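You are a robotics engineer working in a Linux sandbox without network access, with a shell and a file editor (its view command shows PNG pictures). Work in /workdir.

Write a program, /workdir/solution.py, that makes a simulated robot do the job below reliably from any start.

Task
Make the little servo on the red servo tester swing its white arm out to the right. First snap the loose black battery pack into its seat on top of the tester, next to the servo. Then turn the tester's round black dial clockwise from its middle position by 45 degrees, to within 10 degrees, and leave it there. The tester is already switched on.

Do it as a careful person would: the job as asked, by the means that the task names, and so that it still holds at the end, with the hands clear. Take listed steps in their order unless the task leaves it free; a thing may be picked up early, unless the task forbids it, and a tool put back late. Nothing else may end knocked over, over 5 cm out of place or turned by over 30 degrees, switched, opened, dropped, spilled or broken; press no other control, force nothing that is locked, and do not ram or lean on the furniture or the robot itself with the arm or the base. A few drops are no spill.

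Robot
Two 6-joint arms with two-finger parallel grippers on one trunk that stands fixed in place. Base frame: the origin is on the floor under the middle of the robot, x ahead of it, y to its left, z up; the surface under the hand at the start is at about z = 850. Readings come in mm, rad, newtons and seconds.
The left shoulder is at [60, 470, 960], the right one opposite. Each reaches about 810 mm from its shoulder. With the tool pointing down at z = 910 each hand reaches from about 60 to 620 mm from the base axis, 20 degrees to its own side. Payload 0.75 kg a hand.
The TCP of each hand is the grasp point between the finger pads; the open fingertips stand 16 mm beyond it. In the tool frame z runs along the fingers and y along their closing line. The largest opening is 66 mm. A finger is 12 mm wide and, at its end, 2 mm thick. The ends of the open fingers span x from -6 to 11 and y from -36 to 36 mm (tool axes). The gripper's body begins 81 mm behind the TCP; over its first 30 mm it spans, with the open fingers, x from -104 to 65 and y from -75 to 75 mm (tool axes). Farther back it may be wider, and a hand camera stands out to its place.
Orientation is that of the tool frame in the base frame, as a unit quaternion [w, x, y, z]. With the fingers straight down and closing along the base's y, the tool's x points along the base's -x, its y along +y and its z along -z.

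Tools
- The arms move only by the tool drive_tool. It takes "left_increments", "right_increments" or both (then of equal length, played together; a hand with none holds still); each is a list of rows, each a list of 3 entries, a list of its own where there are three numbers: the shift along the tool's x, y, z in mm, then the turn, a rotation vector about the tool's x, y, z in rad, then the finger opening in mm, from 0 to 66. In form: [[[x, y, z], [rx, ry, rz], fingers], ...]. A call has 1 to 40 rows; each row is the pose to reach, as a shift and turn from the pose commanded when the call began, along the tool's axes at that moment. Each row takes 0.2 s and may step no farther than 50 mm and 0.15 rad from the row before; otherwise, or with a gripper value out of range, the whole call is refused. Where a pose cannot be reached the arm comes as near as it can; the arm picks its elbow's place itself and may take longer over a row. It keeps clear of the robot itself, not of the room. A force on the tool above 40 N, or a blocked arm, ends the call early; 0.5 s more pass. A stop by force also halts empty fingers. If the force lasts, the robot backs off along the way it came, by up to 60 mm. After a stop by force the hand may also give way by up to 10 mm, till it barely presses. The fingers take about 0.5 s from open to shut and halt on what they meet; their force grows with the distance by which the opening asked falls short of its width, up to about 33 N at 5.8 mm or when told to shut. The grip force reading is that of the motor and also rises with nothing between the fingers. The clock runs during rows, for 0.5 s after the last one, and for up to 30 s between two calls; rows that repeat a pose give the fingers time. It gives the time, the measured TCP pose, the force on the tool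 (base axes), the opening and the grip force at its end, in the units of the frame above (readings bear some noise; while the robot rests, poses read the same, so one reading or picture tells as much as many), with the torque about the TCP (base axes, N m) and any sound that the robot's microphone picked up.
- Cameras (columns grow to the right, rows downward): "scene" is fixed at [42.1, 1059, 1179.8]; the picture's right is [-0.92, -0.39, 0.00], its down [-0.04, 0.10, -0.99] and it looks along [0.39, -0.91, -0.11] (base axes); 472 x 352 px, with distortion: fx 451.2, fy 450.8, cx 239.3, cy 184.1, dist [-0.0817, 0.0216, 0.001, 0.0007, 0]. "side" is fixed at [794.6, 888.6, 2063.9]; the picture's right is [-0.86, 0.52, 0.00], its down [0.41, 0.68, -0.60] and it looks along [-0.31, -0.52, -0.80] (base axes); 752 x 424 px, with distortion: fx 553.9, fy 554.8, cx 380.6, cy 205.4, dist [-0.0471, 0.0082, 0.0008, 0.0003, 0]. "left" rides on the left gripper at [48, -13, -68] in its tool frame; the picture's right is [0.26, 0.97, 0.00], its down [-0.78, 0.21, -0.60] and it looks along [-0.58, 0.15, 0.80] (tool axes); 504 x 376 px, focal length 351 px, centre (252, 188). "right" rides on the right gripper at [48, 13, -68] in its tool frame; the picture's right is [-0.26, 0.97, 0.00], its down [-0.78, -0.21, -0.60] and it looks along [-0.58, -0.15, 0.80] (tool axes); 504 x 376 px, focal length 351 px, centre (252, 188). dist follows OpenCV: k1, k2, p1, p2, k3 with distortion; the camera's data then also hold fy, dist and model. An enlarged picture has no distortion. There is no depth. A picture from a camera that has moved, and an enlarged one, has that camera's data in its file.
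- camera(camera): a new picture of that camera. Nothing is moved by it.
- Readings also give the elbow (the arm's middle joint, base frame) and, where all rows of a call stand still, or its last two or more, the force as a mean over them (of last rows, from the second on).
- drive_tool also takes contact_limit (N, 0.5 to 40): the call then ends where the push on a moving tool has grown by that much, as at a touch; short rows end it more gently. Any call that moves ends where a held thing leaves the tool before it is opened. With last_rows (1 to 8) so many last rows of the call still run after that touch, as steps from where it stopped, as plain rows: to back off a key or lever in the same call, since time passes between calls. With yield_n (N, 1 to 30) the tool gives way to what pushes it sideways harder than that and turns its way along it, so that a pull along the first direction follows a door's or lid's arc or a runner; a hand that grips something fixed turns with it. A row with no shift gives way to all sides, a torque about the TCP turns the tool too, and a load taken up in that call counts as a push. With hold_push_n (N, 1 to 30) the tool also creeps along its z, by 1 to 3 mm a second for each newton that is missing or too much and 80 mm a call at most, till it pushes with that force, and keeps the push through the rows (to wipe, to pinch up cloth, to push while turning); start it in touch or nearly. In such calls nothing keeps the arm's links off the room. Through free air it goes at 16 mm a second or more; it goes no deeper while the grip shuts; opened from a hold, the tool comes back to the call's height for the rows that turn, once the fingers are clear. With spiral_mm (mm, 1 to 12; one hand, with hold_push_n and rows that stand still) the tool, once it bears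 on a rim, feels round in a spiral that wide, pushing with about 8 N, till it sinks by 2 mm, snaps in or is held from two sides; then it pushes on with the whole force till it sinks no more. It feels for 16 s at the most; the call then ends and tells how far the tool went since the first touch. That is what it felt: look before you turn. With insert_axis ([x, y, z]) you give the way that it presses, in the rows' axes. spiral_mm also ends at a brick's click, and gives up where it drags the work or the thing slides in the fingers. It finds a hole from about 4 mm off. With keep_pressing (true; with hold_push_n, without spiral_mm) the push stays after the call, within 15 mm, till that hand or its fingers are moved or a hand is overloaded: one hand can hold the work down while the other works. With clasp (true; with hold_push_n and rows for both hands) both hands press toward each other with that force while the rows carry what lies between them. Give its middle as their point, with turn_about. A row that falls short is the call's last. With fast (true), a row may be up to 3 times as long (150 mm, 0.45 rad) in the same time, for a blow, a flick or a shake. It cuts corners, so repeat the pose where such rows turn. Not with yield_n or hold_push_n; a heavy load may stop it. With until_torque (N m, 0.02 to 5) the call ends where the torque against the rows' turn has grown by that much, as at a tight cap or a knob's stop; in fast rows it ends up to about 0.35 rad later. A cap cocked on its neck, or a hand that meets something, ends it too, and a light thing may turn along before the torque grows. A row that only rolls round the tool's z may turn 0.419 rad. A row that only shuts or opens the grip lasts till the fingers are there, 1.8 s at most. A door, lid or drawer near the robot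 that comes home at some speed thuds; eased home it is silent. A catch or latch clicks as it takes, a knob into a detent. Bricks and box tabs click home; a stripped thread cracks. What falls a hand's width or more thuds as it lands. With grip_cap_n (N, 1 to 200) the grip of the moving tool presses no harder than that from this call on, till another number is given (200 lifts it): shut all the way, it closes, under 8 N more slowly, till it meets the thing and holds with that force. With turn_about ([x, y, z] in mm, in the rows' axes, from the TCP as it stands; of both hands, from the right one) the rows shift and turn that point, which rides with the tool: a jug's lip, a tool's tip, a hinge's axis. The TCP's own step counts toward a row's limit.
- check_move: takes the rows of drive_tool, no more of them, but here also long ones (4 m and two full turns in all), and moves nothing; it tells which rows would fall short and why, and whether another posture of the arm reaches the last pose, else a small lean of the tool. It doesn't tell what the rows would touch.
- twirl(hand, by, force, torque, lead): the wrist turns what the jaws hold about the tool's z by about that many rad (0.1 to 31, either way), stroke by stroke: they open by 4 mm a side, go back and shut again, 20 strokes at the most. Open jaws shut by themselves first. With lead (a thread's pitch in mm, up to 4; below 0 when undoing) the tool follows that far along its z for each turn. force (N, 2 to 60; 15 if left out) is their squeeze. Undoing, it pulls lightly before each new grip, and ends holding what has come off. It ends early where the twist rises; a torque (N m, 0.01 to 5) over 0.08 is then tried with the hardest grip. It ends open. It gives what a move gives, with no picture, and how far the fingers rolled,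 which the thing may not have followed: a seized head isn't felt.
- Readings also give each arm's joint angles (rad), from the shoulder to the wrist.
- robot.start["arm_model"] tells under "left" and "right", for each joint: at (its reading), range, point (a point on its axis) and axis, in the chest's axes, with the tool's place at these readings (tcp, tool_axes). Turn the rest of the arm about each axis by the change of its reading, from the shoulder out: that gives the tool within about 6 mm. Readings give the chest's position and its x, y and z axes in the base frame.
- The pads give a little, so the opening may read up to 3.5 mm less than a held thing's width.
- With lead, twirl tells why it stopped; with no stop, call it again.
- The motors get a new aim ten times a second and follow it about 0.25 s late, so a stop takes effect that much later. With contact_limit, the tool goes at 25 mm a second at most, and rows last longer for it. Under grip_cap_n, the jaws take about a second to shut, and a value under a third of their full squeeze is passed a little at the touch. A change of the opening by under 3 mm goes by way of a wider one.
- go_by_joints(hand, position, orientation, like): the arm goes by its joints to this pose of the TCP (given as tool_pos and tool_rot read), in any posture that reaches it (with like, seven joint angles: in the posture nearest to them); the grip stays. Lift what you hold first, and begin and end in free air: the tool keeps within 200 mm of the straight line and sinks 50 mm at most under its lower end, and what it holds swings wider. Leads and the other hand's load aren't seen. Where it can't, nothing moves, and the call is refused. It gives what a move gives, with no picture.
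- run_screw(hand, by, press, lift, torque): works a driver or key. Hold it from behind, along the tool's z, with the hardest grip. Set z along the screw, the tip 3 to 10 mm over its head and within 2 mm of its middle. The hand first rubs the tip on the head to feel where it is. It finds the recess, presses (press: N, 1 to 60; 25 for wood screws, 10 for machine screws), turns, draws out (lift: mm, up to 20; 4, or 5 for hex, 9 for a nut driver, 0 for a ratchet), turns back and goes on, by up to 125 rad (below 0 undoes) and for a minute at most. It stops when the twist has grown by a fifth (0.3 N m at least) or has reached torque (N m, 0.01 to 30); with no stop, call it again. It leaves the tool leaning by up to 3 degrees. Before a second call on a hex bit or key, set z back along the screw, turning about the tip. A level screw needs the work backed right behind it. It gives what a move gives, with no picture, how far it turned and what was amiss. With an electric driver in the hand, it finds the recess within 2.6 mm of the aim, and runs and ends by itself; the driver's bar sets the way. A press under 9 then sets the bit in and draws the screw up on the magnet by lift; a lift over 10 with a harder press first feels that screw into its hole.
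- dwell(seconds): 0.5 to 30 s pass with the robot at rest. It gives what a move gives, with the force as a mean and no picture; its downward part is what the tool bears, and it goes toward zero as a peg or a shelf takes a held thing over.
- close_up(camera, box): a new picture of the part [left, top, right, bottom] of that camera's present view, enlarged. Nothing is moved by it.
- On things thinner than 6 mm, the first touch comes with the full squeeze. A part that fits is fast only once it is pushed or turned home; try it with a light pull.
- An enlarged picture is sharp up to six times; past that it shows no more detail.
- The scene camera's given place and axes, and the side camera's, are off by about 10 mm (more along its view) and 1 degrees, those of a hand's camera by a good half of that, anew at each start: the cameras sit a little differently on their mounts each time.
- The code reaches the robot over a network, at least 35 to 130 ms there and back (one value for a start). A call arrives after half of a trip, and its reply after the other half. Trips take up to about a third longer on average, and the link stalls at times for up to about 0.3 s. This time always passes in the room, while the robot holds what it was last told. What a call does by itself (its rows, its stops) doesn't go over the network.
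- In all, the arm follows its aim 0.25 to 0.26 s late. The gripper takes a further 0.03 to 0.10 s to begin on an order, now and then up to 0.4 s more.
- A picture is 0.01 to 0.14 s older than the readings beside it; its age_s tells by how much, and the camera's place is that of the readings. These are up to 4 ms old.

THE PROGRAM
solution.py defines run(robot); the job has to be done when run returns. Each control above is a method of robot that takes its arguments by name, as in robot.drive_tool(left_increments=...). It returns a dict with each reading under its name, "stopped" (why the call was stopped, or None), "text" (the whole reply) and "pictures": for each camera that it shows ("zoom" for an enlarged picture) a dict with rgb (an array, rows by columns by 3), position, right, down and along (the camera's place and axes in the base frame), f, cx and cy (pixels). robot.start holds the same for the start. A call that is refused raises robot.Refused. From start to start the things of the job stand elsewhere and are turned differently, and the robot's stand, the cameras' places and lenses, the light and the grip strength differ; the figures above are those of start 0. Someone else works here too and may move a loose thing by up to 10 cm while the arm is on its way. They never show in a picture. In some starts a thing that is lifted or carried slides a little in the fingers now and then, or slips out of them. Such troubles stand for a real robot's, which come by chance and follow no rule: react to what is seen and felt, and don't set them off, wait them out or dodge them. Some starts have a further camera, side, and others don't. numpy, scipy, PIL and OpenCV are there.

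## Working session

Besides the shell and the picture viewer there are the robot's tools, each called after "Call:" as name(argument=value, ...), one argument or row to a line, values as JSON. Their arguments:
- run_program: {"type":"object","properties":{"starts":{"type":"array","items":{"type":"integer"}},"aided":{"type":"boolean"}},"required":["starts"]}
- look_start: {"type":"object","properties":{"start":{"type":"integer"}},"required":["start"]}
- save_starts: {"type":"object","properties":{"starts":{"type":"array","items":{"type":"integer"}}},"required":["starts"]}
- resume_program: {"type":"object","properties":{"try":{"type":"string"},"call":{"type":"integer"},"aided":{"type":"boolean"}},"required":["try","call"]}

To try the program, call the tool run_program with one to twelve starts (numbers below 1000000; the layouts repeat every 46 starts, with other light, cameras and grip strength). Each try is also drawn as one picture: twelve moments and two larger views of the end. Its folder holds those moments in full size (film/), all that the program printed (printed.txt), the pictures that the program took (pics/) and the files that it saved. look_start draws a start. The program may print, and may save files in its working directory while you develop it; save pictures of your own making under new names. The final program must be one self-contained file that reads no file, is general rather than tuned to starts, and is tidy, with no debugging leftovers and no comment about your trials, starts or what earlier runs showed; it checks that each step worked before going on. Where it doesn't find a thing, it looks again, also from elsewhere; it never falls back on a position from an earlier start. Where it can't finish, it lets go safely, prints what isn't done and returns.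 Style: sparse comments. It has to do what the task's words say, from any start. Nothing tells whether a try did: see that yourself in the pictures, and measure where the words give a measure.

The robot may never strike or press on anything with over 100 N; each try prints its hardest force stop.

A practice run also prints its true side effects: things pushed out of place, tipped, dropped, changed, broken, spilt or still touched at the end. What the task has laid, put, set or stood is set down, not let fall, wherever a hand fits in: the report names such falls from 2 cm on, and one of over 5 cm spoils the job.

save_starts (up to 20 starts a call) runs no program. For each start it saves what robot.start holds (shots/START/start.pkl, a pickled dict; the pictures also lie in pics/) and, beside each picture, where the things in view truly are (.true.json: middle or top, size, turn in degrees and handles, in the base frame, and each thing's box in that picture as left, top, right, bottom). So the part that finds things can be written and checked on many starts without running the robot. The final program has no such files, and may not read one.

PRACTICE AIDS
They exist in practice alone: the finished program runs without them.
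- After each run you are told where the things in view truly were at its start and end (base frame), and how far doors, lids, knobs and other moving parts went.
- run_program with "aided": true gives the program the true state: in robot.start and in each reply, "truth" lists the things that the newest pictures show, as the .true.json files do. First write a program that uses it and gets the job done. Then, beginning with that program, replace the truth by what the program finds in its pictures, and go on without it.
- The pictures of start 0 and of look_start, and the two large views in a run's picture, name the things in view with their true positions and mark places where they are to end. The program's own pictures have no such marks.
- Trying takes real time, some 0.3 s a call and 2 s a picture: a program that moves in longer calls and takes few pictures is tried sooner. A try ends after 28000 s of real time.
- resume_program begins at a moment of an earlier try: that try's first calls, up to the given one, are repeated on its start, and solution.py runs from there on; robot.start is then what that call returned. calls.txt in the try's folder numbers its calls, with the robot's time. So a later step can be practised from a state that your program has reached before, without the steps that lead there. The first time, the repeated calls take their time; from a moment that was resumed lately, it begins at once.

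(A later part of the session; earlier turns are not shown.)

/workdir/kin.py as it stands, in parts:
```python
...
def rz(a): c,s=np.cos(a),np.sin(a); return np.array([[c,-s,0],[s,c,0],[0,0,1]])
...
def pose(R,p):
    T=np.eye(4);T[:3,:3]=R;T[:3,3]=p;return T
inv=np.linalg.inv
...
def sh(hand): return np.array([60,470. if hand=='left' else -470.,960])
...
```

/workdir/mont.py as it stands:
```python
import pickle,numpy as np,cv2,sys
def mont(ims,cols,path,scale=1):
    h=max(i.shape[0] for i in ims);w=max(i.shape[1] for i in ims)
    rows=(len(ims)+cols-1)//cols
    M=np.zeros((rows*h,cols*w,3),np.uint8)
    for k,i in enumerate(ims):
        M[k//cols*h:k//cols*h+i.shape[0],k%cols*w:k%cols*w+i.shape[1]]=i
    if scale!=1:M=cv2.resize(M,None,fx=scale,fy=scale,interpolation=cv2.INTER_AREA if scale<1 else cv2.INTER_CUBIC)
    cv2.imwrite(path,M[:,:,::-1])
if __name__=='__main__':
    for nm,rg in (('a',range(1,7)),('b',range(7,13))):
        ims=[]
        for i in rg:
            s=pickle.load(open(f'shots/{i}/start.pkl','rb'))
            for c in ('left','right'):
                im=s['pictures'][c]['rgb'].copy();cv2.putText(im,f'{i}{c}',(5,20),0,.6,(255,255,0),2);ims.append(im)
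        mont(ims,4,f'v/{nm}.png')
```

View /workdir/v/a.png

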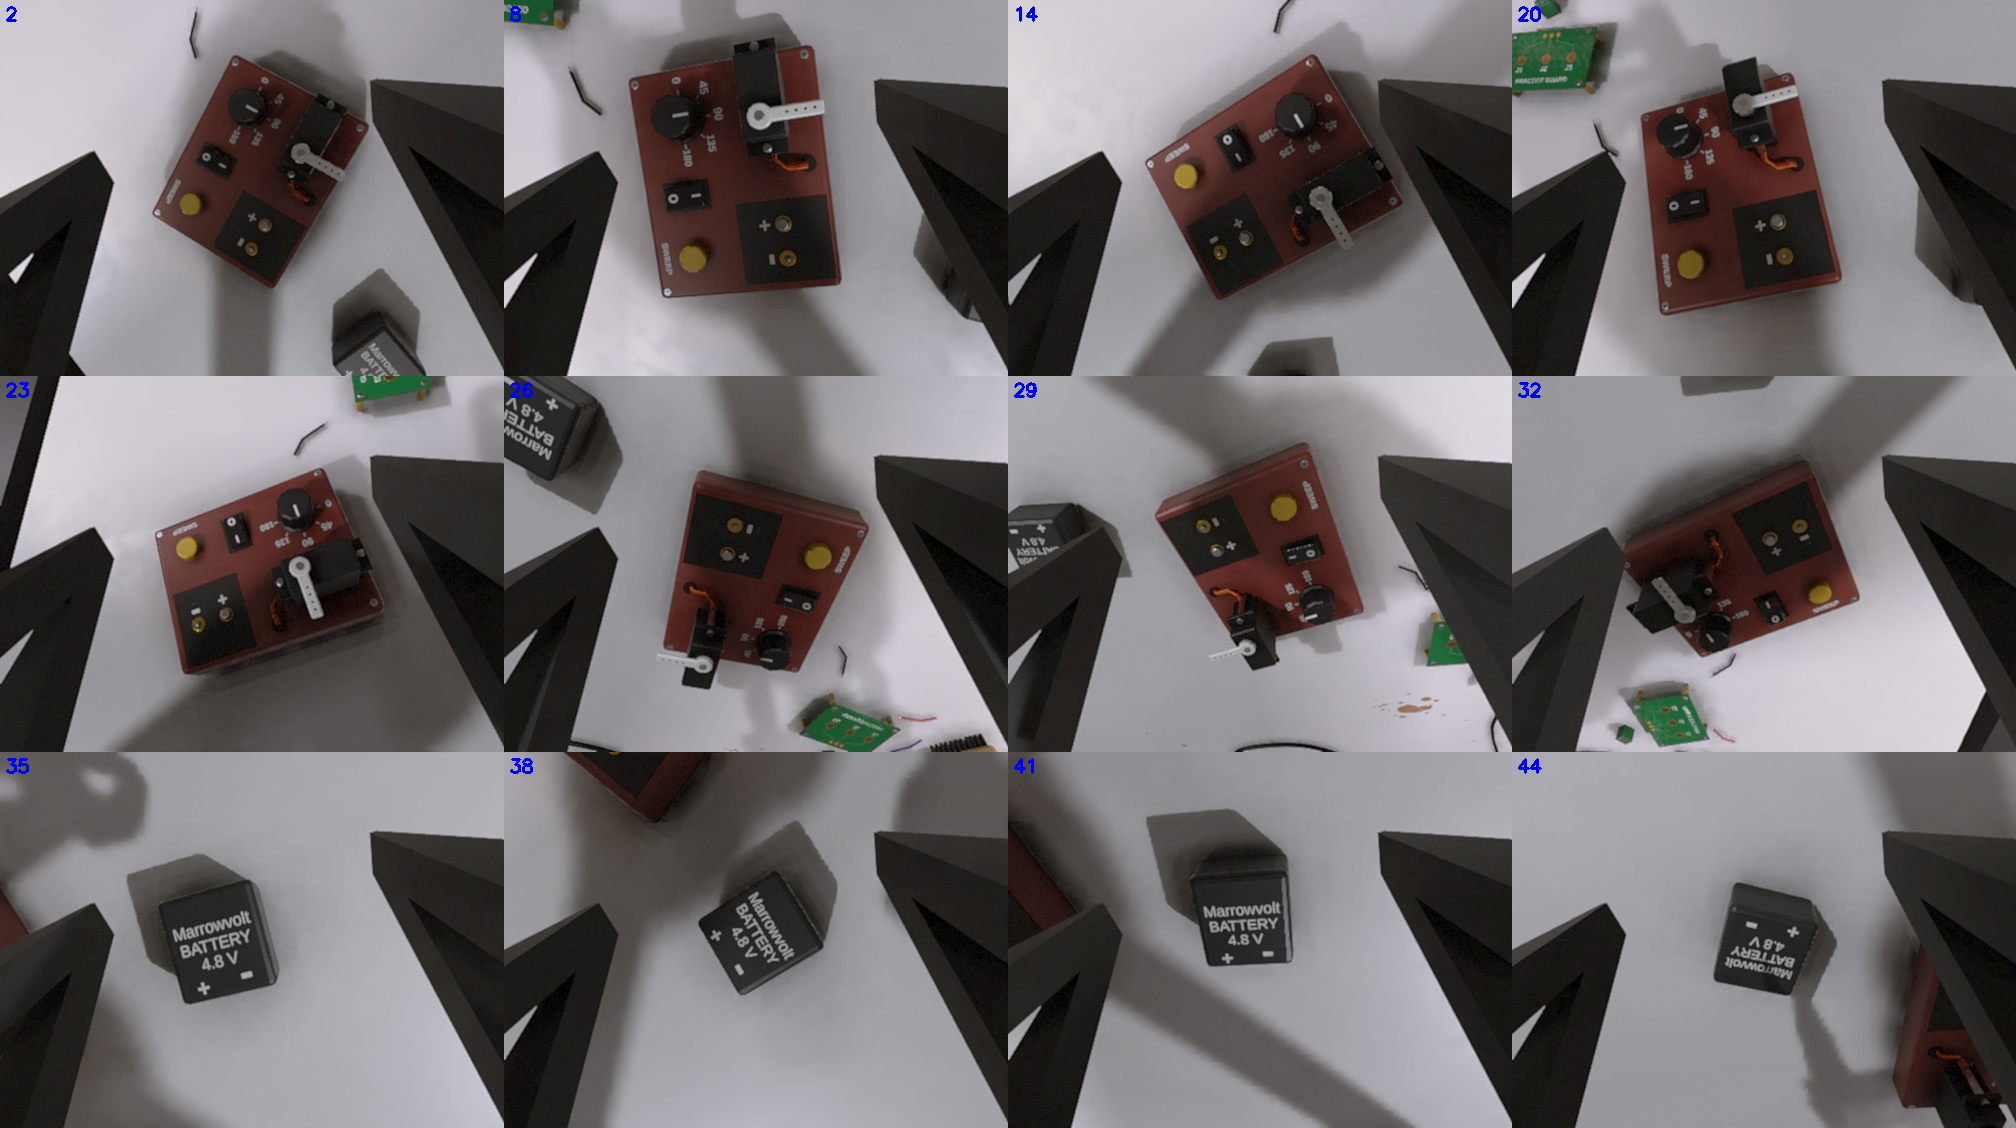

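```bash
cd /workdir; cat > t2.py <<'E'
import pickle,cv2,numpy as np
from mont import mont
L=pickle.load(open('runs/004_start24/log.pkl','rb'))
ims=[]
for i in (2,14):
    t=[L[i+k][1]['pictures']['zoom']['rgb'] for k in (1,2,3,4)]
    im=np.vstack([np.hstack(t[:2]),np.hstack(t[2:])])
    ims.append((255*(im/255.)**.55).astype(np.uint8))
mont(ims,2,'v/a.png')
E
python3 t2.py
```

```text
(no output)
```

View /workdir/v/a.png

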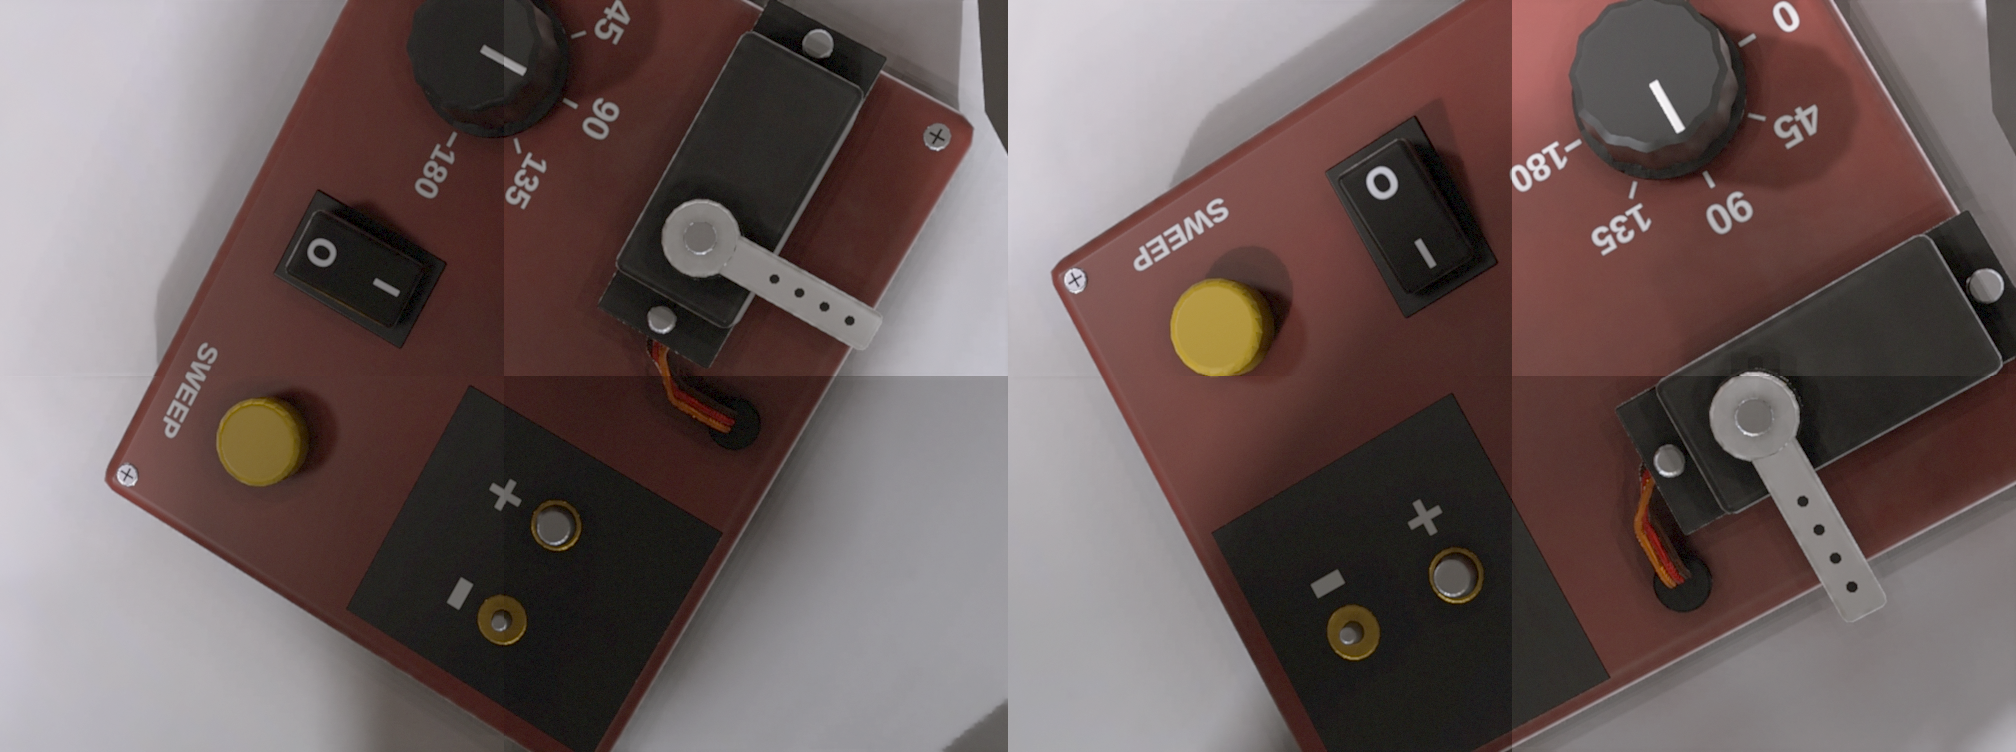

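```bash
cd /workdir; cat > t3.py <<'E'
import pickle,cv2,numpy as np
from kin import *
from scipy.optimize import least_squares
from mont import mont
L=pickle.load(open('runs/004_start24/log.pkl','rb'))
def campose(p):
    U,_,V=np.linalg.svd(np.c_[p['right'],p['down'],p['along']]);return pose(U@V,p['position'])
Tt=pose(rz(np.radians(-161)),[474,-40,880])
views=[]
for i in range(len(L)):
    n,r,k=L[i]
    if n in('cam','zoom') and i<34:
        p=list(r['pictures'].values())[0];views.append((i,n,p))
def proj(C,p,X):
    Y=X@C[:3,:3].T+C[:3,3];return Y[:,:2]/Y[:,2:]*p['f']+[p['cx'],p['cy']]
def upd(C,x): return C@pose(Rot.from_rotvec(x[:3]).as_matrix(),x[3:6])
P=dict(f=1404.,cx=503.5,cy=375.5)
obs=[dict(s1=(127,474),s2=(937,136),a=(470,385),b=(722,534),c=(346,608),p=(556,525),m=(502,619),w1=(318,190),w2=(447,263),w3=(401,348),w4=(274,272),btn=(258,442),dial=(480,45),horn=(700,237)),
dict(s1=(67,280),a=(444,393),b=(602,677),c=(204,533),p=(448,575),m=(345,632),w1=(408,117),w2=(490,264),w3=(399,318),w4=(318,171),btn=(211,328),dial=(645,72),horn=(745,416))]
def model(v):
    sx,sy,x0,x1,y0,y1,px,mx,py,u0,u1,v0,v1,zb,zd,zh=v
    return dict(s1=(sx,-sy,0),s2=(-sx,sy,0),a=(x0,y0,0),b=(x0,y1,0),c=(x1,y0,0),p=(px,py,0),m=(mx,py,0),w1=(u0,v0,0),w2=(u0,v1,0),w3=(u1,v1,0),w4=(u1,v0,0),btn=(42,-28,zb),dial=(-38,-24,zd),horn=(-28,26,zh))
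C0=[inv(campose(L[i][1]['pictures']['right']))@Tt for i in (2,14)]
def res(x):
    M=model(x[12:]);o=[]
    for k in range(2):
        o.append((proj(upd(C0[k],x[6*k:]),P,np.array([M[n] for n in obs[k]],float))-np.array(list(obs[k].values()))).ravel())
    o.append([(x[-1]-42)*.5,(x[-2]-18)*.5])
    return np.concatenate(o)
s=least_squares(res,np.r_[np.zeros(12),64,51,16,64,0,52,30,50,26,-3,15,-42,-14,6,18,42])
print(s.x.round(2),np.abs(s.fun).max())
ims=[]
for k,i in enumerate((2,14)):
    t=[L[i+j][1]['pictures']['zoom']['rgb'] for j in (1,2,3,4)]
    im=np.vstack([np.hstack(t[:2]),np.hstack(t[2:])]);im=(255*(im/255.)**.55).astype(np.uint8)
    g=np.stack(np.meshgrid(np.arange(-72,72,1/7),np.arange(60,-60,-1/7),[0]),-1)[:,:,0]
    uv=proj(upd(C0[k],s.x[6*k:]),P,g.reshape(-1,3)).reshape(g.shape[0],-1,2).astype(np.float32)
    o=cv2.remap(im,uv,None,cv2.INTER_LINEAR)
    for x in range(-70,71,10):
        for y in range(-60,61,10): cv2.circle(o,((x+72)*7,(60-y)*7),2 if x and y else 3,(0,255,255),-1)
    ims.append(o)
mont(ims,2,'v/a.png')
E
python3 t3.py
```

```text
[ 4.000e-02  4.000e-02 -1.000e-02 -4.370e+00 -2.680e+00  1.670e+01
  4.000e-02  3.000e-02 -2.000e-02 -2.300e+00 -2.730e+00  1.323e+01
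  6.113e+01  4.801e+01  1.359e+01  6.047e+01  3.800e-01  5.092e+01
  2.729e+01  4.690e+01  2.572e+01 -2.810e+00  1.423e+01 -4.083e+01
 -1.365e+01  1.980e+00  1.160e+01  4.390e+01] 3.1987631622366113
```

View /workdir/v/a.png

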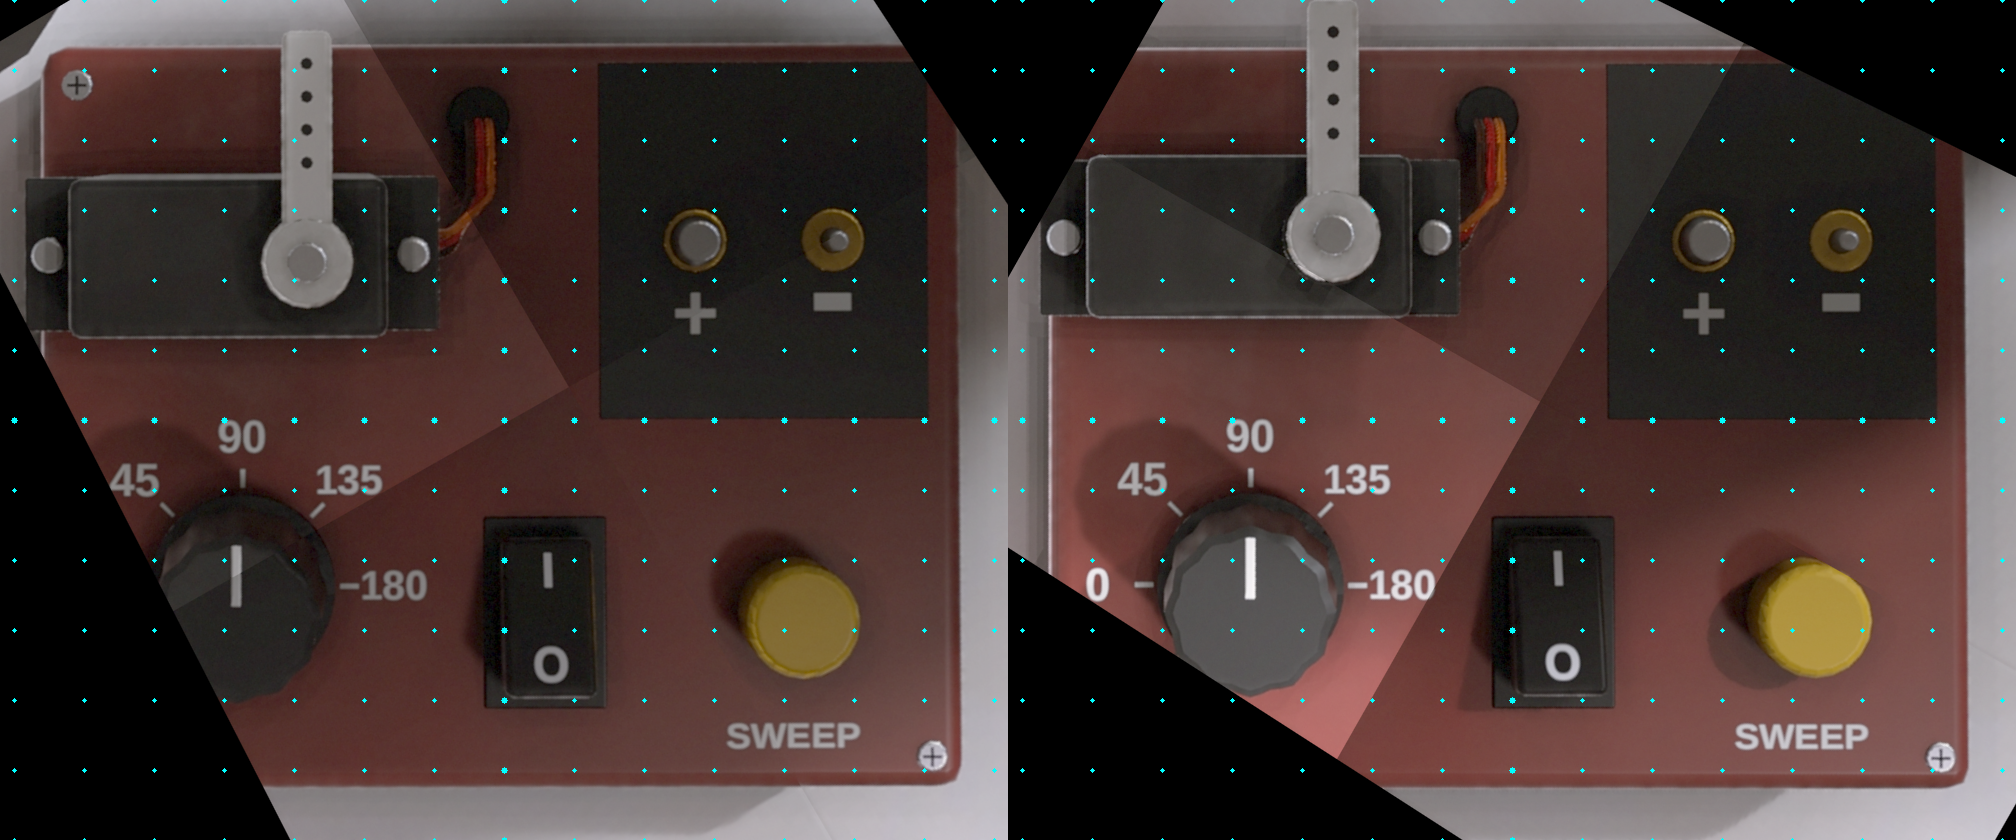

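```bash
cd /workdir; python3 - <<'E'
import pickle,numpy as np,cv2
from mont import mont
ims=[]
for i in range(36):
    s=pickle.load(open(f'shots/{i}/start.pkl','rb'))
    P=s['pictures']
    if i<12: print(i,[(c,p['rgb'].shape[:2],round(p['f']),p['cx'],'dist' in p,p['position'].round().tolist() if c in('scene','side') else '') for c,p in P.items()])
    if 1<=i<=16:
        im=P['scene']['rgb'].copy();cv2.putText(im,str(i),(5,20),0,.6,(255,255,0),2);ims.append(im)
mont(ims,4,'v/a.png',.9)
E
```

```text
0 [('scene', (352, 472), 451, 239.3, True, [42.0, 1059.0, 1180.0]), ('right', (376, 504), 351, 252.0, False, ''), ('left', (376, 504), 351, 252.0, False, ''), ('side', (424, 752), 554, 380.6, True, [795.0, 889.0, 2064.0])]
1 [('scene', (352, 472), 451, 239.3, True, [271.0, 773.0, 1314.0]), ('right', (376, 504), 351, 252.0, False, ''), ('left', (376, 504), 351, 252.0, False, ''), ('side', (424, 752), 490, 380.6, True, [895.0, -199.0, 1607.0])]
2 [('scene', (352, 472), 451, 239.3, True, [742.0, 711.0, 1291.0]), ('right', (376, 504), 351, 252.0, False, ''), ('left', (376, 504), 351, 252.0, False, ''), ('side', (424, 752), 554, 380.6, True, [747.0, -292.0, 1618.0])]
3 [('scene', (352, 472), 451, 239.3, True, [617.0, -724.0, 1164.0]), ('right', (376, 504), 351, 252.0, False, ''), ('left', (376, 504), 351, 252.0, False, ''), ('side', (424, 752), 554, 380.6, True, [718.0, -718.0, 1792.0])]
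4 [('scene', (352, 472), 440, 239.3, True, [798.0, -530.0, 1395.0]), ('right', (376, 504), 351, 252.0, False, ''), ('left', (376, 504), 351, 252.0, False, ''), ('side', (424, 752), 554, 380.6, True, [621.0, 954.0, 1659.0])]
5 [('scene', (352, 472), 451, 239.3, True, [766.0, -586.0, 1248.0]), ('right', (376, 504), 351, 252.0, False, ''), ('left', (376, 504), 351, 252.0, False, ''), ('side', (424, 752), 554, 380.6, True, [675.0, 436.0, 1423.0])]
6 [('scene', (352, 472), 451, 239.3, True, [214.0, -599.0, 1313.0]), ('right', (376, 504), 351, 252.0, False, ''), ('left', (376, 504), 351, 252.0, False, ''), ('side', (424, 752), 554, 380.6, True, [744.0, 275.0, 1547.0])]
7 [('scene', (352, 472), 451, 239.3, True, [675.0, 1129.0, 1190.0]), ('right', (376, 504), 351, 252.0, False, ''), ('left', (376, 504), 351, 252.0, False, ''), ('side', (424, 752), 502, 380.6, True, [253.0, -443.0, 1596.0])]
8 [('scene', (352, 472), 451, 239.3, True, [815.0, 416.0, 1211.0]), ('right', (376, 504), 351, 252.0, False, ''), ('left', (376, 504), 351, 252.0, False, ''), ('side', (424, 752), 554, 380.6, True, [647.0, -711.0, 1399.0])]
9 [('scene', (352, 472), 451, 239.3, True, [520.0, -659.0, 1294.0]), ('right', (376, 504), 351, 252.0, False, ''), ('left', (376, 504), 351, 252.0, False, ''), ('side', (424, 752), 532, 380.6, True, [844.0, -118.0, 1638.0])]
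10 [('scene', (352, 472), 451, 239.3, True, [775.0, 712.0, 1223.0]), ('right', (376, 504), 351, 252.0, False, ''), ('left', (376, 504), 351, 252.0, False, ''), ('side', (424, 752), 554, 380.6, True, [949.0, 228.0, 1589.0])]
11 [('scene', (352, 472), 451, 239.3, True, [746.0, -494.0, 1287.0]), ('right', (376, 504), 351, 252.0, False, ''), ('left', (376, 504), 351, 252.0, False, ''), ('side', (424, 752), 554, 380.6, True, [777.0, 601.0, 1480.0])]
```

View /workdir/v/a.png

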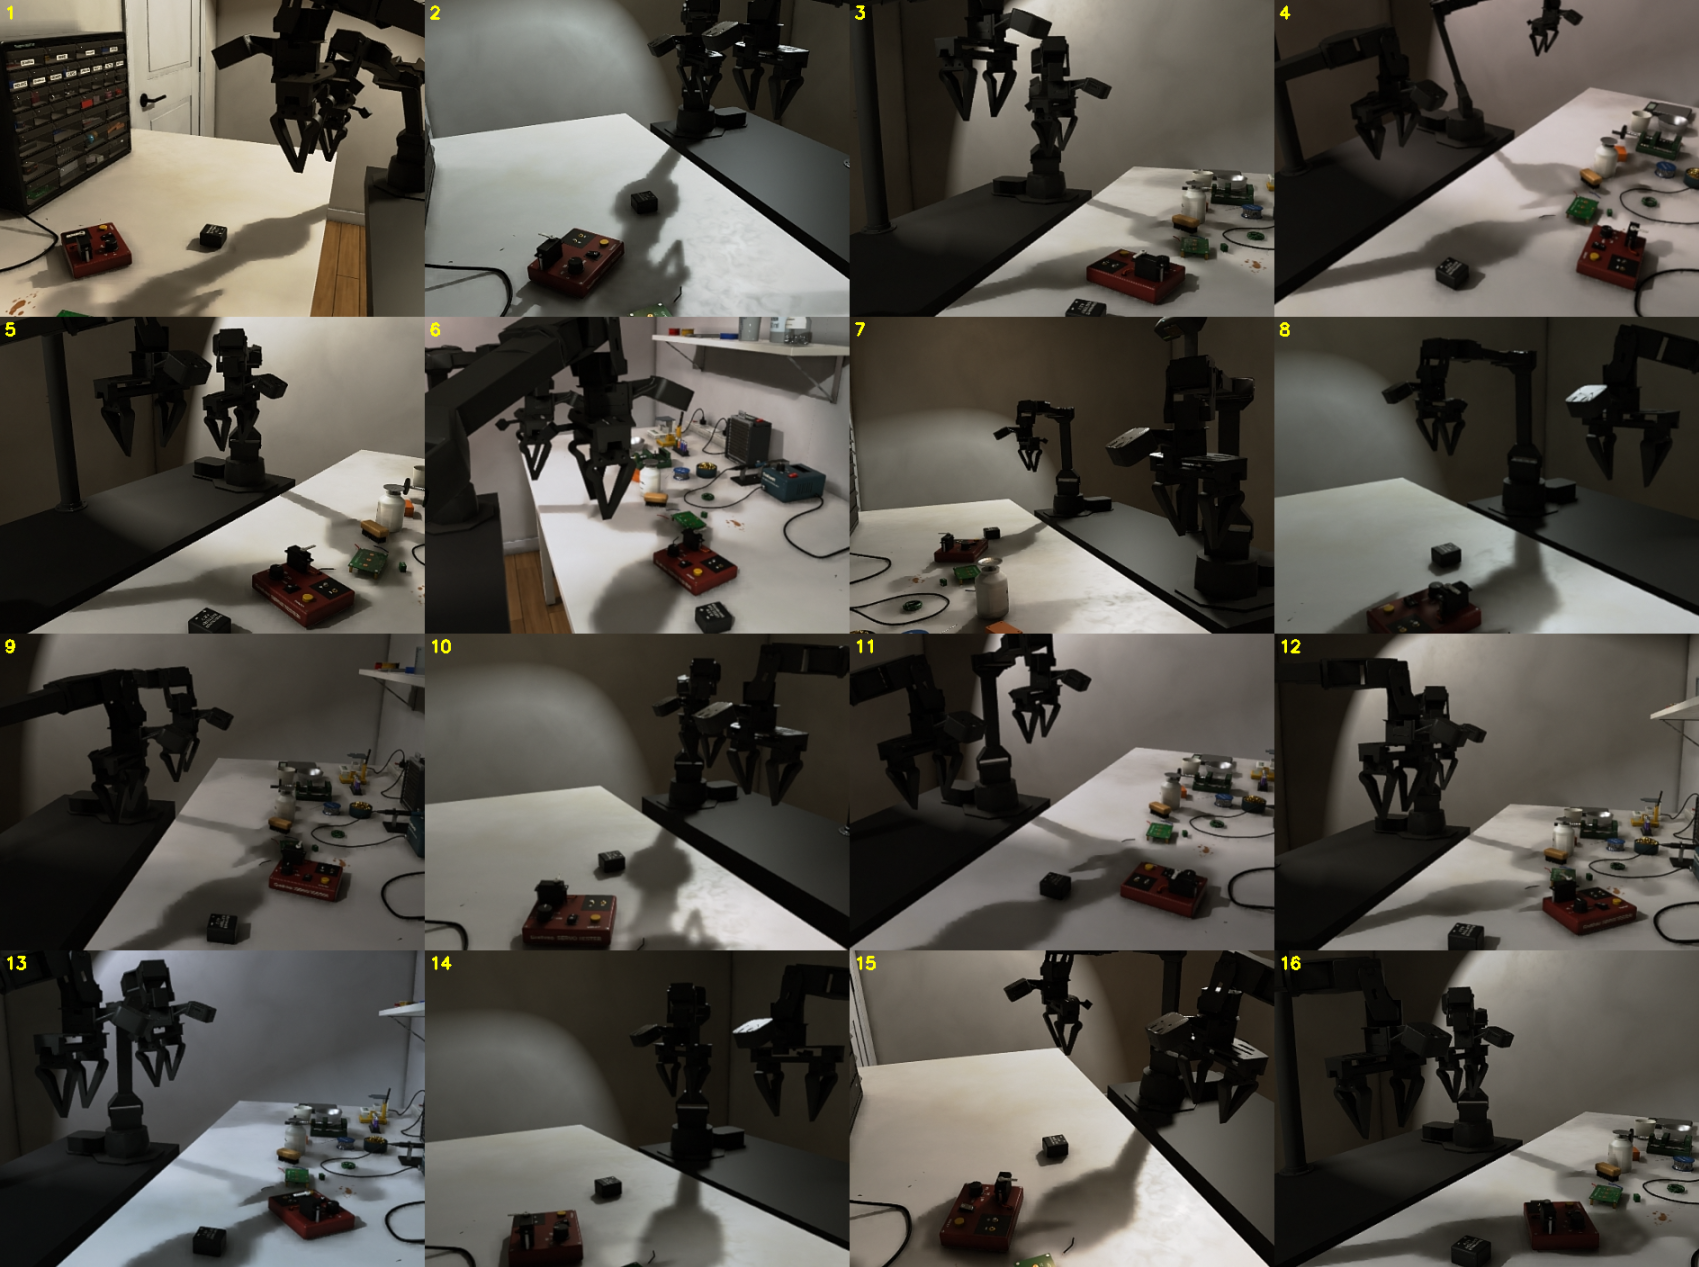

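```bash
cd /workdir; cat > vis0.py <<'E'
import cv2
from kin import *
def moved(T,x): return T@pose(Rot.from_rotvec(x[:3]).as_matrix(),x[3:6])
def apply(T,X): return np.asarray(X,float)@T[:3,:3].T+T[:3,3]
class View:
    def __init__(s,p,at=None):
        U,_,V=np.linalg.svd(np.c_[p['right'],p['down'],p['along']])
        s.at=pose(U@V,p['position']) if at is None else at
        s.rgb=np.asarray(p['rgb'],np.float32);s.f=np.array([p['f'],p.get('fy',p['f'])]);s.c=np.array([p['cx'],p['cy']])-.5
        s.dist=p.get('dist')
        r,g,b=s.rgb.transpose(2,0,1)
        s.ch={'red':r,'green':g,'redness':r-(g+b)/2,'yellow':g-b}
    def project(s,X,T=np.eye(4)):
        Y=apply(inv(s.at)@T,X);u=Y[...,:2]/np.maximum(Y[...,2:],1)
        if s.dist is not None:
            r2=np.minimum((u*u).sum(-1,keepdims=True),2);u=u*(1+s.dist[0]*r2+s.dist[1]*r2*r2)
        return u*s.f+s.c
    def sample(s,im,uv):
        uv=uv.astype(np.float32);sh=uv.shape[:-1]
        o=cv2.remap(im,uv.reshape(sh[0],-1,2),None,cv2.INTER_LINEAR,borderMode=cv2.BORDER_REPLICATE)
        return o.reshape(sh+im.shape[2:])
def rect(x0,x1,y0,y1,step=1.5,gap=.15):
    c=np.array([[x0,y0],[x1,y0],[x1,y1],[x0,y1],[x0,y0]],float);P=[];N=[]
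    for a,b in zip(c,c[1:]):
        l=np.linalg.norm(b-a);m=min(gap*l,3.)/l
        n=max(1,int(l*(1-2*m)/step));t=m+(1-2*m)*(np.arange(n)+.5)/n
        P+=list(a+t[:,None]*(b-a));N+=[np.array([b[1]-a[1],a[0]-b[0]])/l]*n
    return np.array(P),np.array(N)
def circle(x,y,r,step=1.5):
    n=max(8,int(2*np.pi*r/step));a=np.arange(n)*2*np.pi/n;N=np.c_[np.cos(a),np.sin(a)]
    return N*r+[x,y],N
class Model:
    def __init__(s,parts,solids=()):
        P=[];N=[];K=[];G=[];Rm=[]
        k=max(len(p[2]) for p in parts)
        for g,(kind,(p,n),rings,*reach) in enumerate(parts):
            rings=list(rings)+[rings[-1]]*(k-len(rings))
            P.append(np.stack([np.c_[p-n*i,np.full(len(p),z)] for z,i in rings],1));N.append(np.c_[n,np.zeros(len(n))]);K+=[kind]*len(p);G+=[g]*len(p);Rm+=[reach[0] if reach else 99]*len(p)
        s.P=np.vstack(P);s.N=np.vstack(N);s.kind=np.array(K);s.group=np.array(G);s.solids=solids;s.reach=np.array(Rm)
def hidden(X,eye,boxes):
    out=np.zeros(len(X),bool);d=eye-X;d=np.where(abs(d)<1e-9,1e-9,d)
    for b in boxes:
        b=np.reshape(b,(3,2));t=np.sort(np.stack([(b[:,0]-X)/d,(b[:,1]-X)/d]),0)
        t0,t1=t[0].max(1),t[1].min(1);inside=((X>b[:,0]-2.5)&(X<b[:,1]+2.5)).all(1)
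        out|=(t0<t1)&(t0>0)&(t0<1)&~inside
    return out
KINDS={'dark':('red',-1,.25),'light':('green',1,.2),'body':('redness',1,.45),'gold':('yellow',1,.35),'black':('green',-1,.25)}
def edges(m,v,T,reach):
    eye=apply(inv(T),v.at[:3,3]);tan=np.cross([0,0,1],m.N)
    ray=m.P[:,0]-eye;side=np.cross(tan,ray);side*=np.sign(-ray[:,2:])*-1 if False else 1
    side=side/np.linalg.norm(side,axis=1,keepdims=True);side*=np.sign((side*m.N).sum(1,keepdims=True))
    X=m.P[np.arange(len(m.P)),np.einsum('nkj,nj->nk',m.P,side).argmax(1)]
    uv=v.project(X,T);t=v.project(X+tan*.5,T)-v.project(X-tan*.5,T);lt=np.linalg.norm(t,axis=1,keepdims=True);t/=lt+1e-9
    n=np.c_[t[:,1],-t[:,0]];k=((v.project(X+m.N,T)-uv)*n).sum(1);n*=np.sign(k)[:,None]
    h,w=v.rgb.shape[:2]
    ok=(uv>6).all(1)&(uv<[w-7,h-7]).all(1)&~hidden(X,eye,m.solids)
    idx=np.flatnonzero(ok)
    if len(idx)<6: return None
    X,uv,t,n,lt,k=X[ok],uv[ok],t[ok],n[ok],lt[ok],abs(k[ok])
    R=int(np.ceil(reach))+4;s=np.arange(-R,R+.1,.5)
    G=uv[:,None,None]+n[:,None,None]*s[None,None,:,None]+(t*lt)[:,None,None]*np.array([-.45,-.15,.15,.45])[None,:,None,None]
    off=np.zeros(len(X));good=np.zeros(len(X),bool)
    for kind in set(m.kind[idx]):
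        ch,sign,need=KINDS[kind];j=m.kind[idx]==kind
        p=v.sample(v.ch[ch],G[j]).mean(1)*sign
        p=cv2.GaussianBlur(p,(7,1),1.2)
        g=p[:,:-2]-p[:,2:];g=g[:,3:-3];a,b=p[:,:-8],p[:,8:]
        con=(a-b)/(abs(a)+abs(b)+4);ss=s[4:-4]
        lim=np.minimum(reach,np.maximum(m.reach[idx][j]*k[j],1.5))[:,None]
        peak=np.zeros(g.shape,bool);peak[:,1:-1]=(g[:,1:-1]>=g[:,:-2])&(g[:,1:-1]>g[:,2:])
        sc=np.where(peak&(abs(ss)<=lim)&(con>need*.6)&(a-b>3),np.minimum(con,2*need)*(1-.4*(ss/lim)**2),0)
        i=np.clip(sc.argmax(1),1,g.shape[1]-2);r=np.arange(len(i))
        l,c,u=g[r,i-1],g[r,i],g[r,i+1]
        off[j]=ss[i]+.25*np.clip((l-u)/np.minimum(l-2*c+u,-1e-6),-1,1);good[j]=sc[r,i]>0
    return X,n,(uv*n).sum(1)+off,good,idx
def fit(m,views,T,reaches=(12,8,5,3,2,2),prior=None):
    for reach in reaches:
        E=[(v,edges(m,v,T,reach*(v.f[0]/351)**.7)) for v in views];E=[(v,e) for v,e in E if e is not None]
        if not E: return T,0,0
        def res(T): return np.concatenate([((v.project(e[0],T)*e[1]).sum(1)-e[2])/(v.f[0]/351)**.5 for v,e in E])
        good=np.concatenate([e[3] for v,e in E])
        for it in range(4):
            r=res(T);J=np.stack([(res(moved(T,d))-r)/d.sum() for d in np.diag([1e-4]*3+[.01]*3)],1)
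            c=max(reach*(.5,.4,.3,.25)[it],.4);w=good/(1+(r/c)**2)**2
            H=J.T@(J*w[:,None])+np.diag([300]*3+[.01]*3)
            T=moved(T,-np.linalg.solve(H,J.T@(w*r)))
    r=res(T);inl=good&(abs(r)<.8)
    return T,inl.mean(),np.sqrt((r[inl]**2).mean()),E,r
def draw(v,T,e,r=None,sc=2):
    im=cv2.resize((255*(v.rgb/255)**.6).astype(np.uint8),None,fx=sc,fy=sc,interpolation=cv2.INTER_CUBIC)
    uv=v.project(e[0],T);r=(uv*e[1]).sum(1)-e[2]
    for p,g,d in zip(uv,e[3],r):
        cv2.circle(im,tuple(((p+.5)*sc).astype(int).tolist()),1,(0,255,0) if g and abs(d)<.8*(v.f[0]/351)**.5 else (255,255,0) if g else (0,80,255),-1)
    return im
E
cat > t4.py <<'E'
import pickle
from vis0 import *
from mont import mont
from scipy.optimize import least_squares
P0=dict(sx0=14,sx1=62,sy0=0,sy1=52,rr=4.5,rz=.3,px=27.9,py=15.6,pa=3,pw=.65,mx=47.9,my=17.3,mw=2.7,mh=1.3,wx0=-3,wx1=14.6,wy0=-42,wy1=-14,wz=1,dr=13.2,dz=2,t0=14.5,t1=17,tw=.4,cx=62.4,cy=49,cr=2.1,cz=.3,gx=-3.7,gy=44.2,gr=4.5,br=8,bz=6,bx=68,by=55,bev=2,hr=5.5,hz=43,hx=-28,hy=26,mz=18,my0=-22,my1=-14,mw2=.7,bot=-28,st=10,sy=26,scx=38)
def build(p):
    class A:pass
    a=A();a.__dict__.update(p);F=[(0,0)]
    parts=[('dark',rect(a.sx0,a.sx1,a.sy0,a.sy1,2,.08),F),
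     ('gold',circle(a.scx-a.st,a.sy,a.rr),[(0,0),(a.rz,0)],3),('gold',circle(a.scx+a.st,a.sy,a.rr),[(0,0),(a.rz,0)],3),
     ('light',rect(a.mx-a.mw,a.mx+a.mw,a.my-a.mh,a.my+a.mh,1.2),F,3),
     ('dark',rect(a.wx0,a.wx1,a.wy0,a.wy1,2),[(0,0),(a.wz,0)]),
     ('dark',circle(-38,-24,a.dr,2),[(0,0),(a.dz,0)]),
     ('dark',circle(a.gx,a.gy,a.gr,2),F),
     ('gold',circle(42,-28,a.br),[(0,0),(a.bz-1,0),(a.bz,1)]),
     ('body',rect(-a.bx,a.bx,-a.by,a.by,4),[(a.bot,0),(-a.bev,0),(0,a.bev)]),
     ('light',circle(a.hx,a.hy,a.hr),[(a.hz-3,0),(a.hz,0)],4),
     ('light',rect(-38-a.mw2,-38+a.mw2,a.my0,a.my1),[(a.mz,0)],3)]
    for x in(-1,1):
        for y in (-1,1): parts.append(('light',circle(x*a.cx,y*a.cy,a.cr),[(0,0),(a.cz,0)],3))
    parts+=[('light',rect(a.px-a.pa,a.px+a.pa,a.py-a.pw,a.py+a.pw),F,2),('light',rect(a.px-a.pw,a.px+a.pw,a.py-a.pa,a.py+a.pa),F,2),
      ('light',rect(-38-a.t1,-38-a.t0,-24-a.tw,-24+a.tw),F,1.5),('light',rect(-38+a.t0,-38+a.t1,-24-a.tw,-24+a.tw),F,1.5),('light',rect(-38-a.tw,-38+a.tw,-24+a.t0,-24+a.t1),F,1.5)]
    return Model(parts,[(-58,-18,16,36,0,36),(-65,-11,16,36,24,28),(-47,-29,-33,-15,0,18),(1,11,-38,-18,0,6),(-31,-25,26,53,40,43)])
if __name__=='__main__':
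    L=pickle.load(open('runs/004_start24/log.pkl','rb'))
    Tt=pose(rz(np.radians(-161)),[474,-40,880])
    S=[]
    for i,(n,r,k) in enumerate(L[:34]):
        if n=='cam': S.append([View(r['pictures']['right'])])
        if n=='zoom': S[-1].append(View(r['pictures']['zoom'],S[-1][0].at))
    m=build(P0);ims=[];Ts=[]
    for vs in S:
        best=None
        for dx in(-10,0,10):
            for dy in (-10,0,10):
                o=fit(m,vs[:1],moved(Tt,np.array([0,0,0,dx,dy,-10.])),(20,14,10,7,5,3,2))
                if best is None or o[1]>best[1]:best=o
        o=fit(m,vs,best[0],(3,2,2));Ts.append(o[0])
        D=inv(Tt)@o[0]
        print(round(best[1],2),round(o[1],2),o[2].round(2),D[:3,3].round(1),Rot.from_matrix(D[:3,:3]).as_rotvec(degrees=True).round(2))
        ims.append(draw(o[3][0][0],o[0],o[3][0][1],sc=1));
    mont(ims,4,'v/a.png')
    pickle.dump((S,Ts),open('fit0.pkl','wb'))
E
python3 t4.py
```

```text
0.7 0.71 0.37 [-4.1 -3.3 10.7] [ 1.69  1.71 -0.5 ]
0.67 0.67 0.38 [-4.1 -9.  13.9] [1.36 1.77 0.56]
0.66 0.68 0.35 [-1.7 -3.   8.1] [ 1.69  1.48 -0.96]
0.76 0.75 0.36 [  4.  -16.7  15.2] [1.05 0.89 1.8 ]
0.6 0.64 0.34 [1.4 2.1 2.4] [ 1.9   0.58 -0.93]
0.71 0.71 0.34 [-2.1  1.9 11.9] [0.49 1.66 0.15]
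0.66 0.71 0.33 [ 0.3 -3.  13. ] [ 0.6   1.84 -0.58]
0.63 0.65 0.36 [-7.9  5.   6.8] [ 1.57  1.07 -0.1 ]
```

View /workdir/v/a.png

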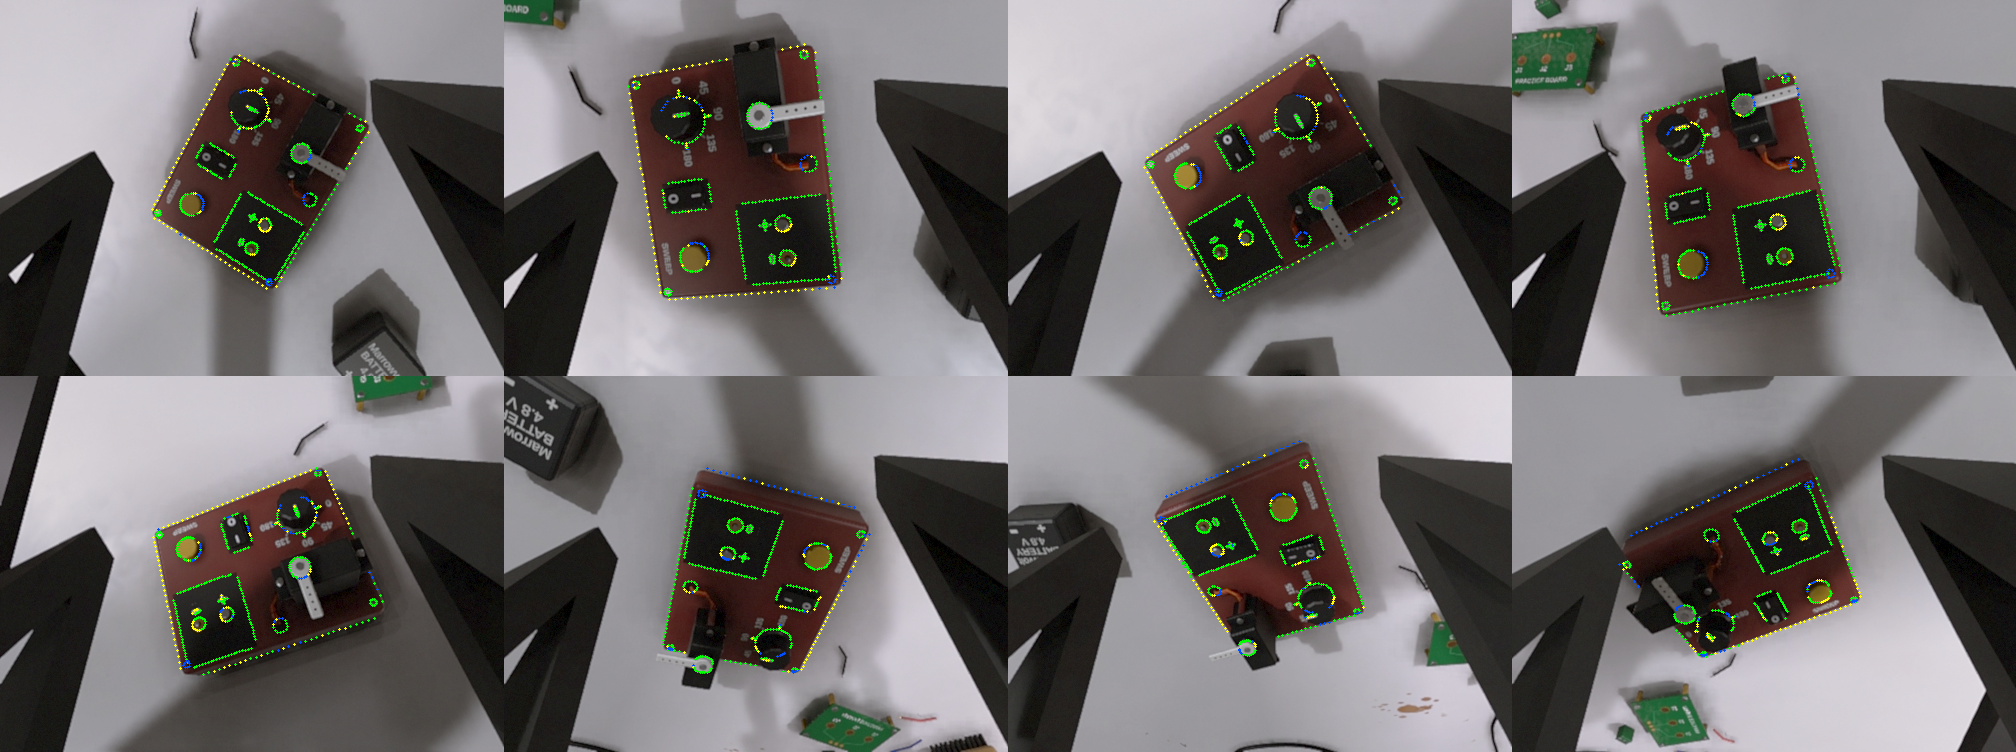

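```bash
cd /workdir; cat > t5.py <<'E'
from t4 import *
S,Ts=pickle.load(open('fit0.pkl','rb'))
p=dict(P0);keys=list(p)
for outer in range(8):
    m=build(p);dP=[]
    for k in keys:
        q=dict(p);q[k]+=1e-5;m2=build(q)
        if m2.P.shape!=m.P.shape: q[k]-=2e-5;m2=build(q);dP.append((m.P-m2.P)/1e-5)
        else: dP.append((m2.P-m.P)/1e-5)
    rows=[];R=[];W=[]
    for s,(vs,T) in enumerate(zip(S,Ts)):
        for v in vs:
            z=v.f[0]/351
            e=edges(m,v,T,(3 if outer<3 else 1.5)*z)
            if e is None: continue
            X,n,d,good,idx=e;ring=np.linalg.norm(m.P[idx]-X[:,None],axis=2).argmin(1)
            f=lambda X,T:(v.project(X,T)*n).sum(1)-d
            r=f(X,T);J=np.zeros((len(r),len(keys)+6*len(S)))
            for j in range(len(keys)): J[:,j]=(f(X+dP[j][idx,ring]*.01,T)-r)/.01
            for j,dd in enumerate(np.diag([1e-4]*3+[.01]*3)): J[:,len(keys)+6*s+j]=(f(X,moved(T,dd))-r)/dd.sum()
            c=(1.5 if outer<3 else .4)*z
            rows.append(J);R.append(r);W.append(good/(1+(r/c)**2)**2*(.1 if z<1.5 else 1))
    J=np.vstack(rows);r=np.concatenate(R);w=np.concatenate(W)
    x=-np.linalg.solve(J.T@(J*w[:,None])+np.eye(J.shape[1])*.5,J.T@(w*r))
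    for j,k in enumerate(keys): p[k]+=x[j]
    Ts=[moved(T,x[len(keys)+6*s:]) for s,T in enumerate(Ts)]
print(np.sqrt((w*r*r).sum()/w.sum()),{k:round(float(v),2) for k,v in p.items()})
pickle.dump((S,Ts,p),open('fit1.pkl','wb'))
E
python3 t5.py
```

```text
0.29628941927224517 {'sx0': 13.95, 'sx1': 61.86, 'sy0': -0.05, 'sy1': 51.83, 'rr': 4.44, 'rz': 0.53, 'px': 27.97, 'py': 15.33, 'pa': 2.99, 'pw': 0.68, 'mx': 47.94, 'my': 16.94, 'mw': 2.71, 'mh': 1.29, 'wx0': -2.99, 'wx1': 14.96, 'wy0': -41.97, 'wy1': -14.1, 'wz': -0.33, 'dr': 13.48, 'dz': 1.99, 't0': 14.19, 't1': 16.92, 'tw': 0.4, 'cx': 61.96, 'cy': 48.91, 'cr': 2.1, 'cz': 0.3, 'gx': -3.57, 'gy': 43.87, 'gr': 4.61, 'br': 7.79, 'bz': 6.59, 'bx': 67.58, 'by': 54.66, 'bev': 3.47, 'hr': 5.46, 'hz': 42.29, 'hx': -28.02, 'hy': 25.95, 'mz': 17.97, 'my0': -22.15, 'my1': -13.96, 'mw2': 0.66, 'bot': -24.26, 'st': 9.98, 'sy': 25.95, 'scx': 37.98}
```

```bash
cd /workdir; cat > t6.py <<'E'
import pickle
from vis0 import *
from mont import mont
L=pickle.load(open('runs/004_start24/log.pkl','rb'))
Tb=pose(rz(np.radians(-90)),[450,-200,880+12])
S=[]
for i,(n,r,k) in enumerate(L):
    if i<34: continue
    if n=='cam': S.append([View(r['pictures']['right'])])
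    if n=='zoom': S[-1].append(View(r['pictures']['zoom'],S[-1][0].at))
mont([(255*(vs[1].rgb/255)**.55).astype(np.uint8) for vs in S],3,'v/a.png',1.3)
E
python3 t6.py
```

```text
(no output)
```

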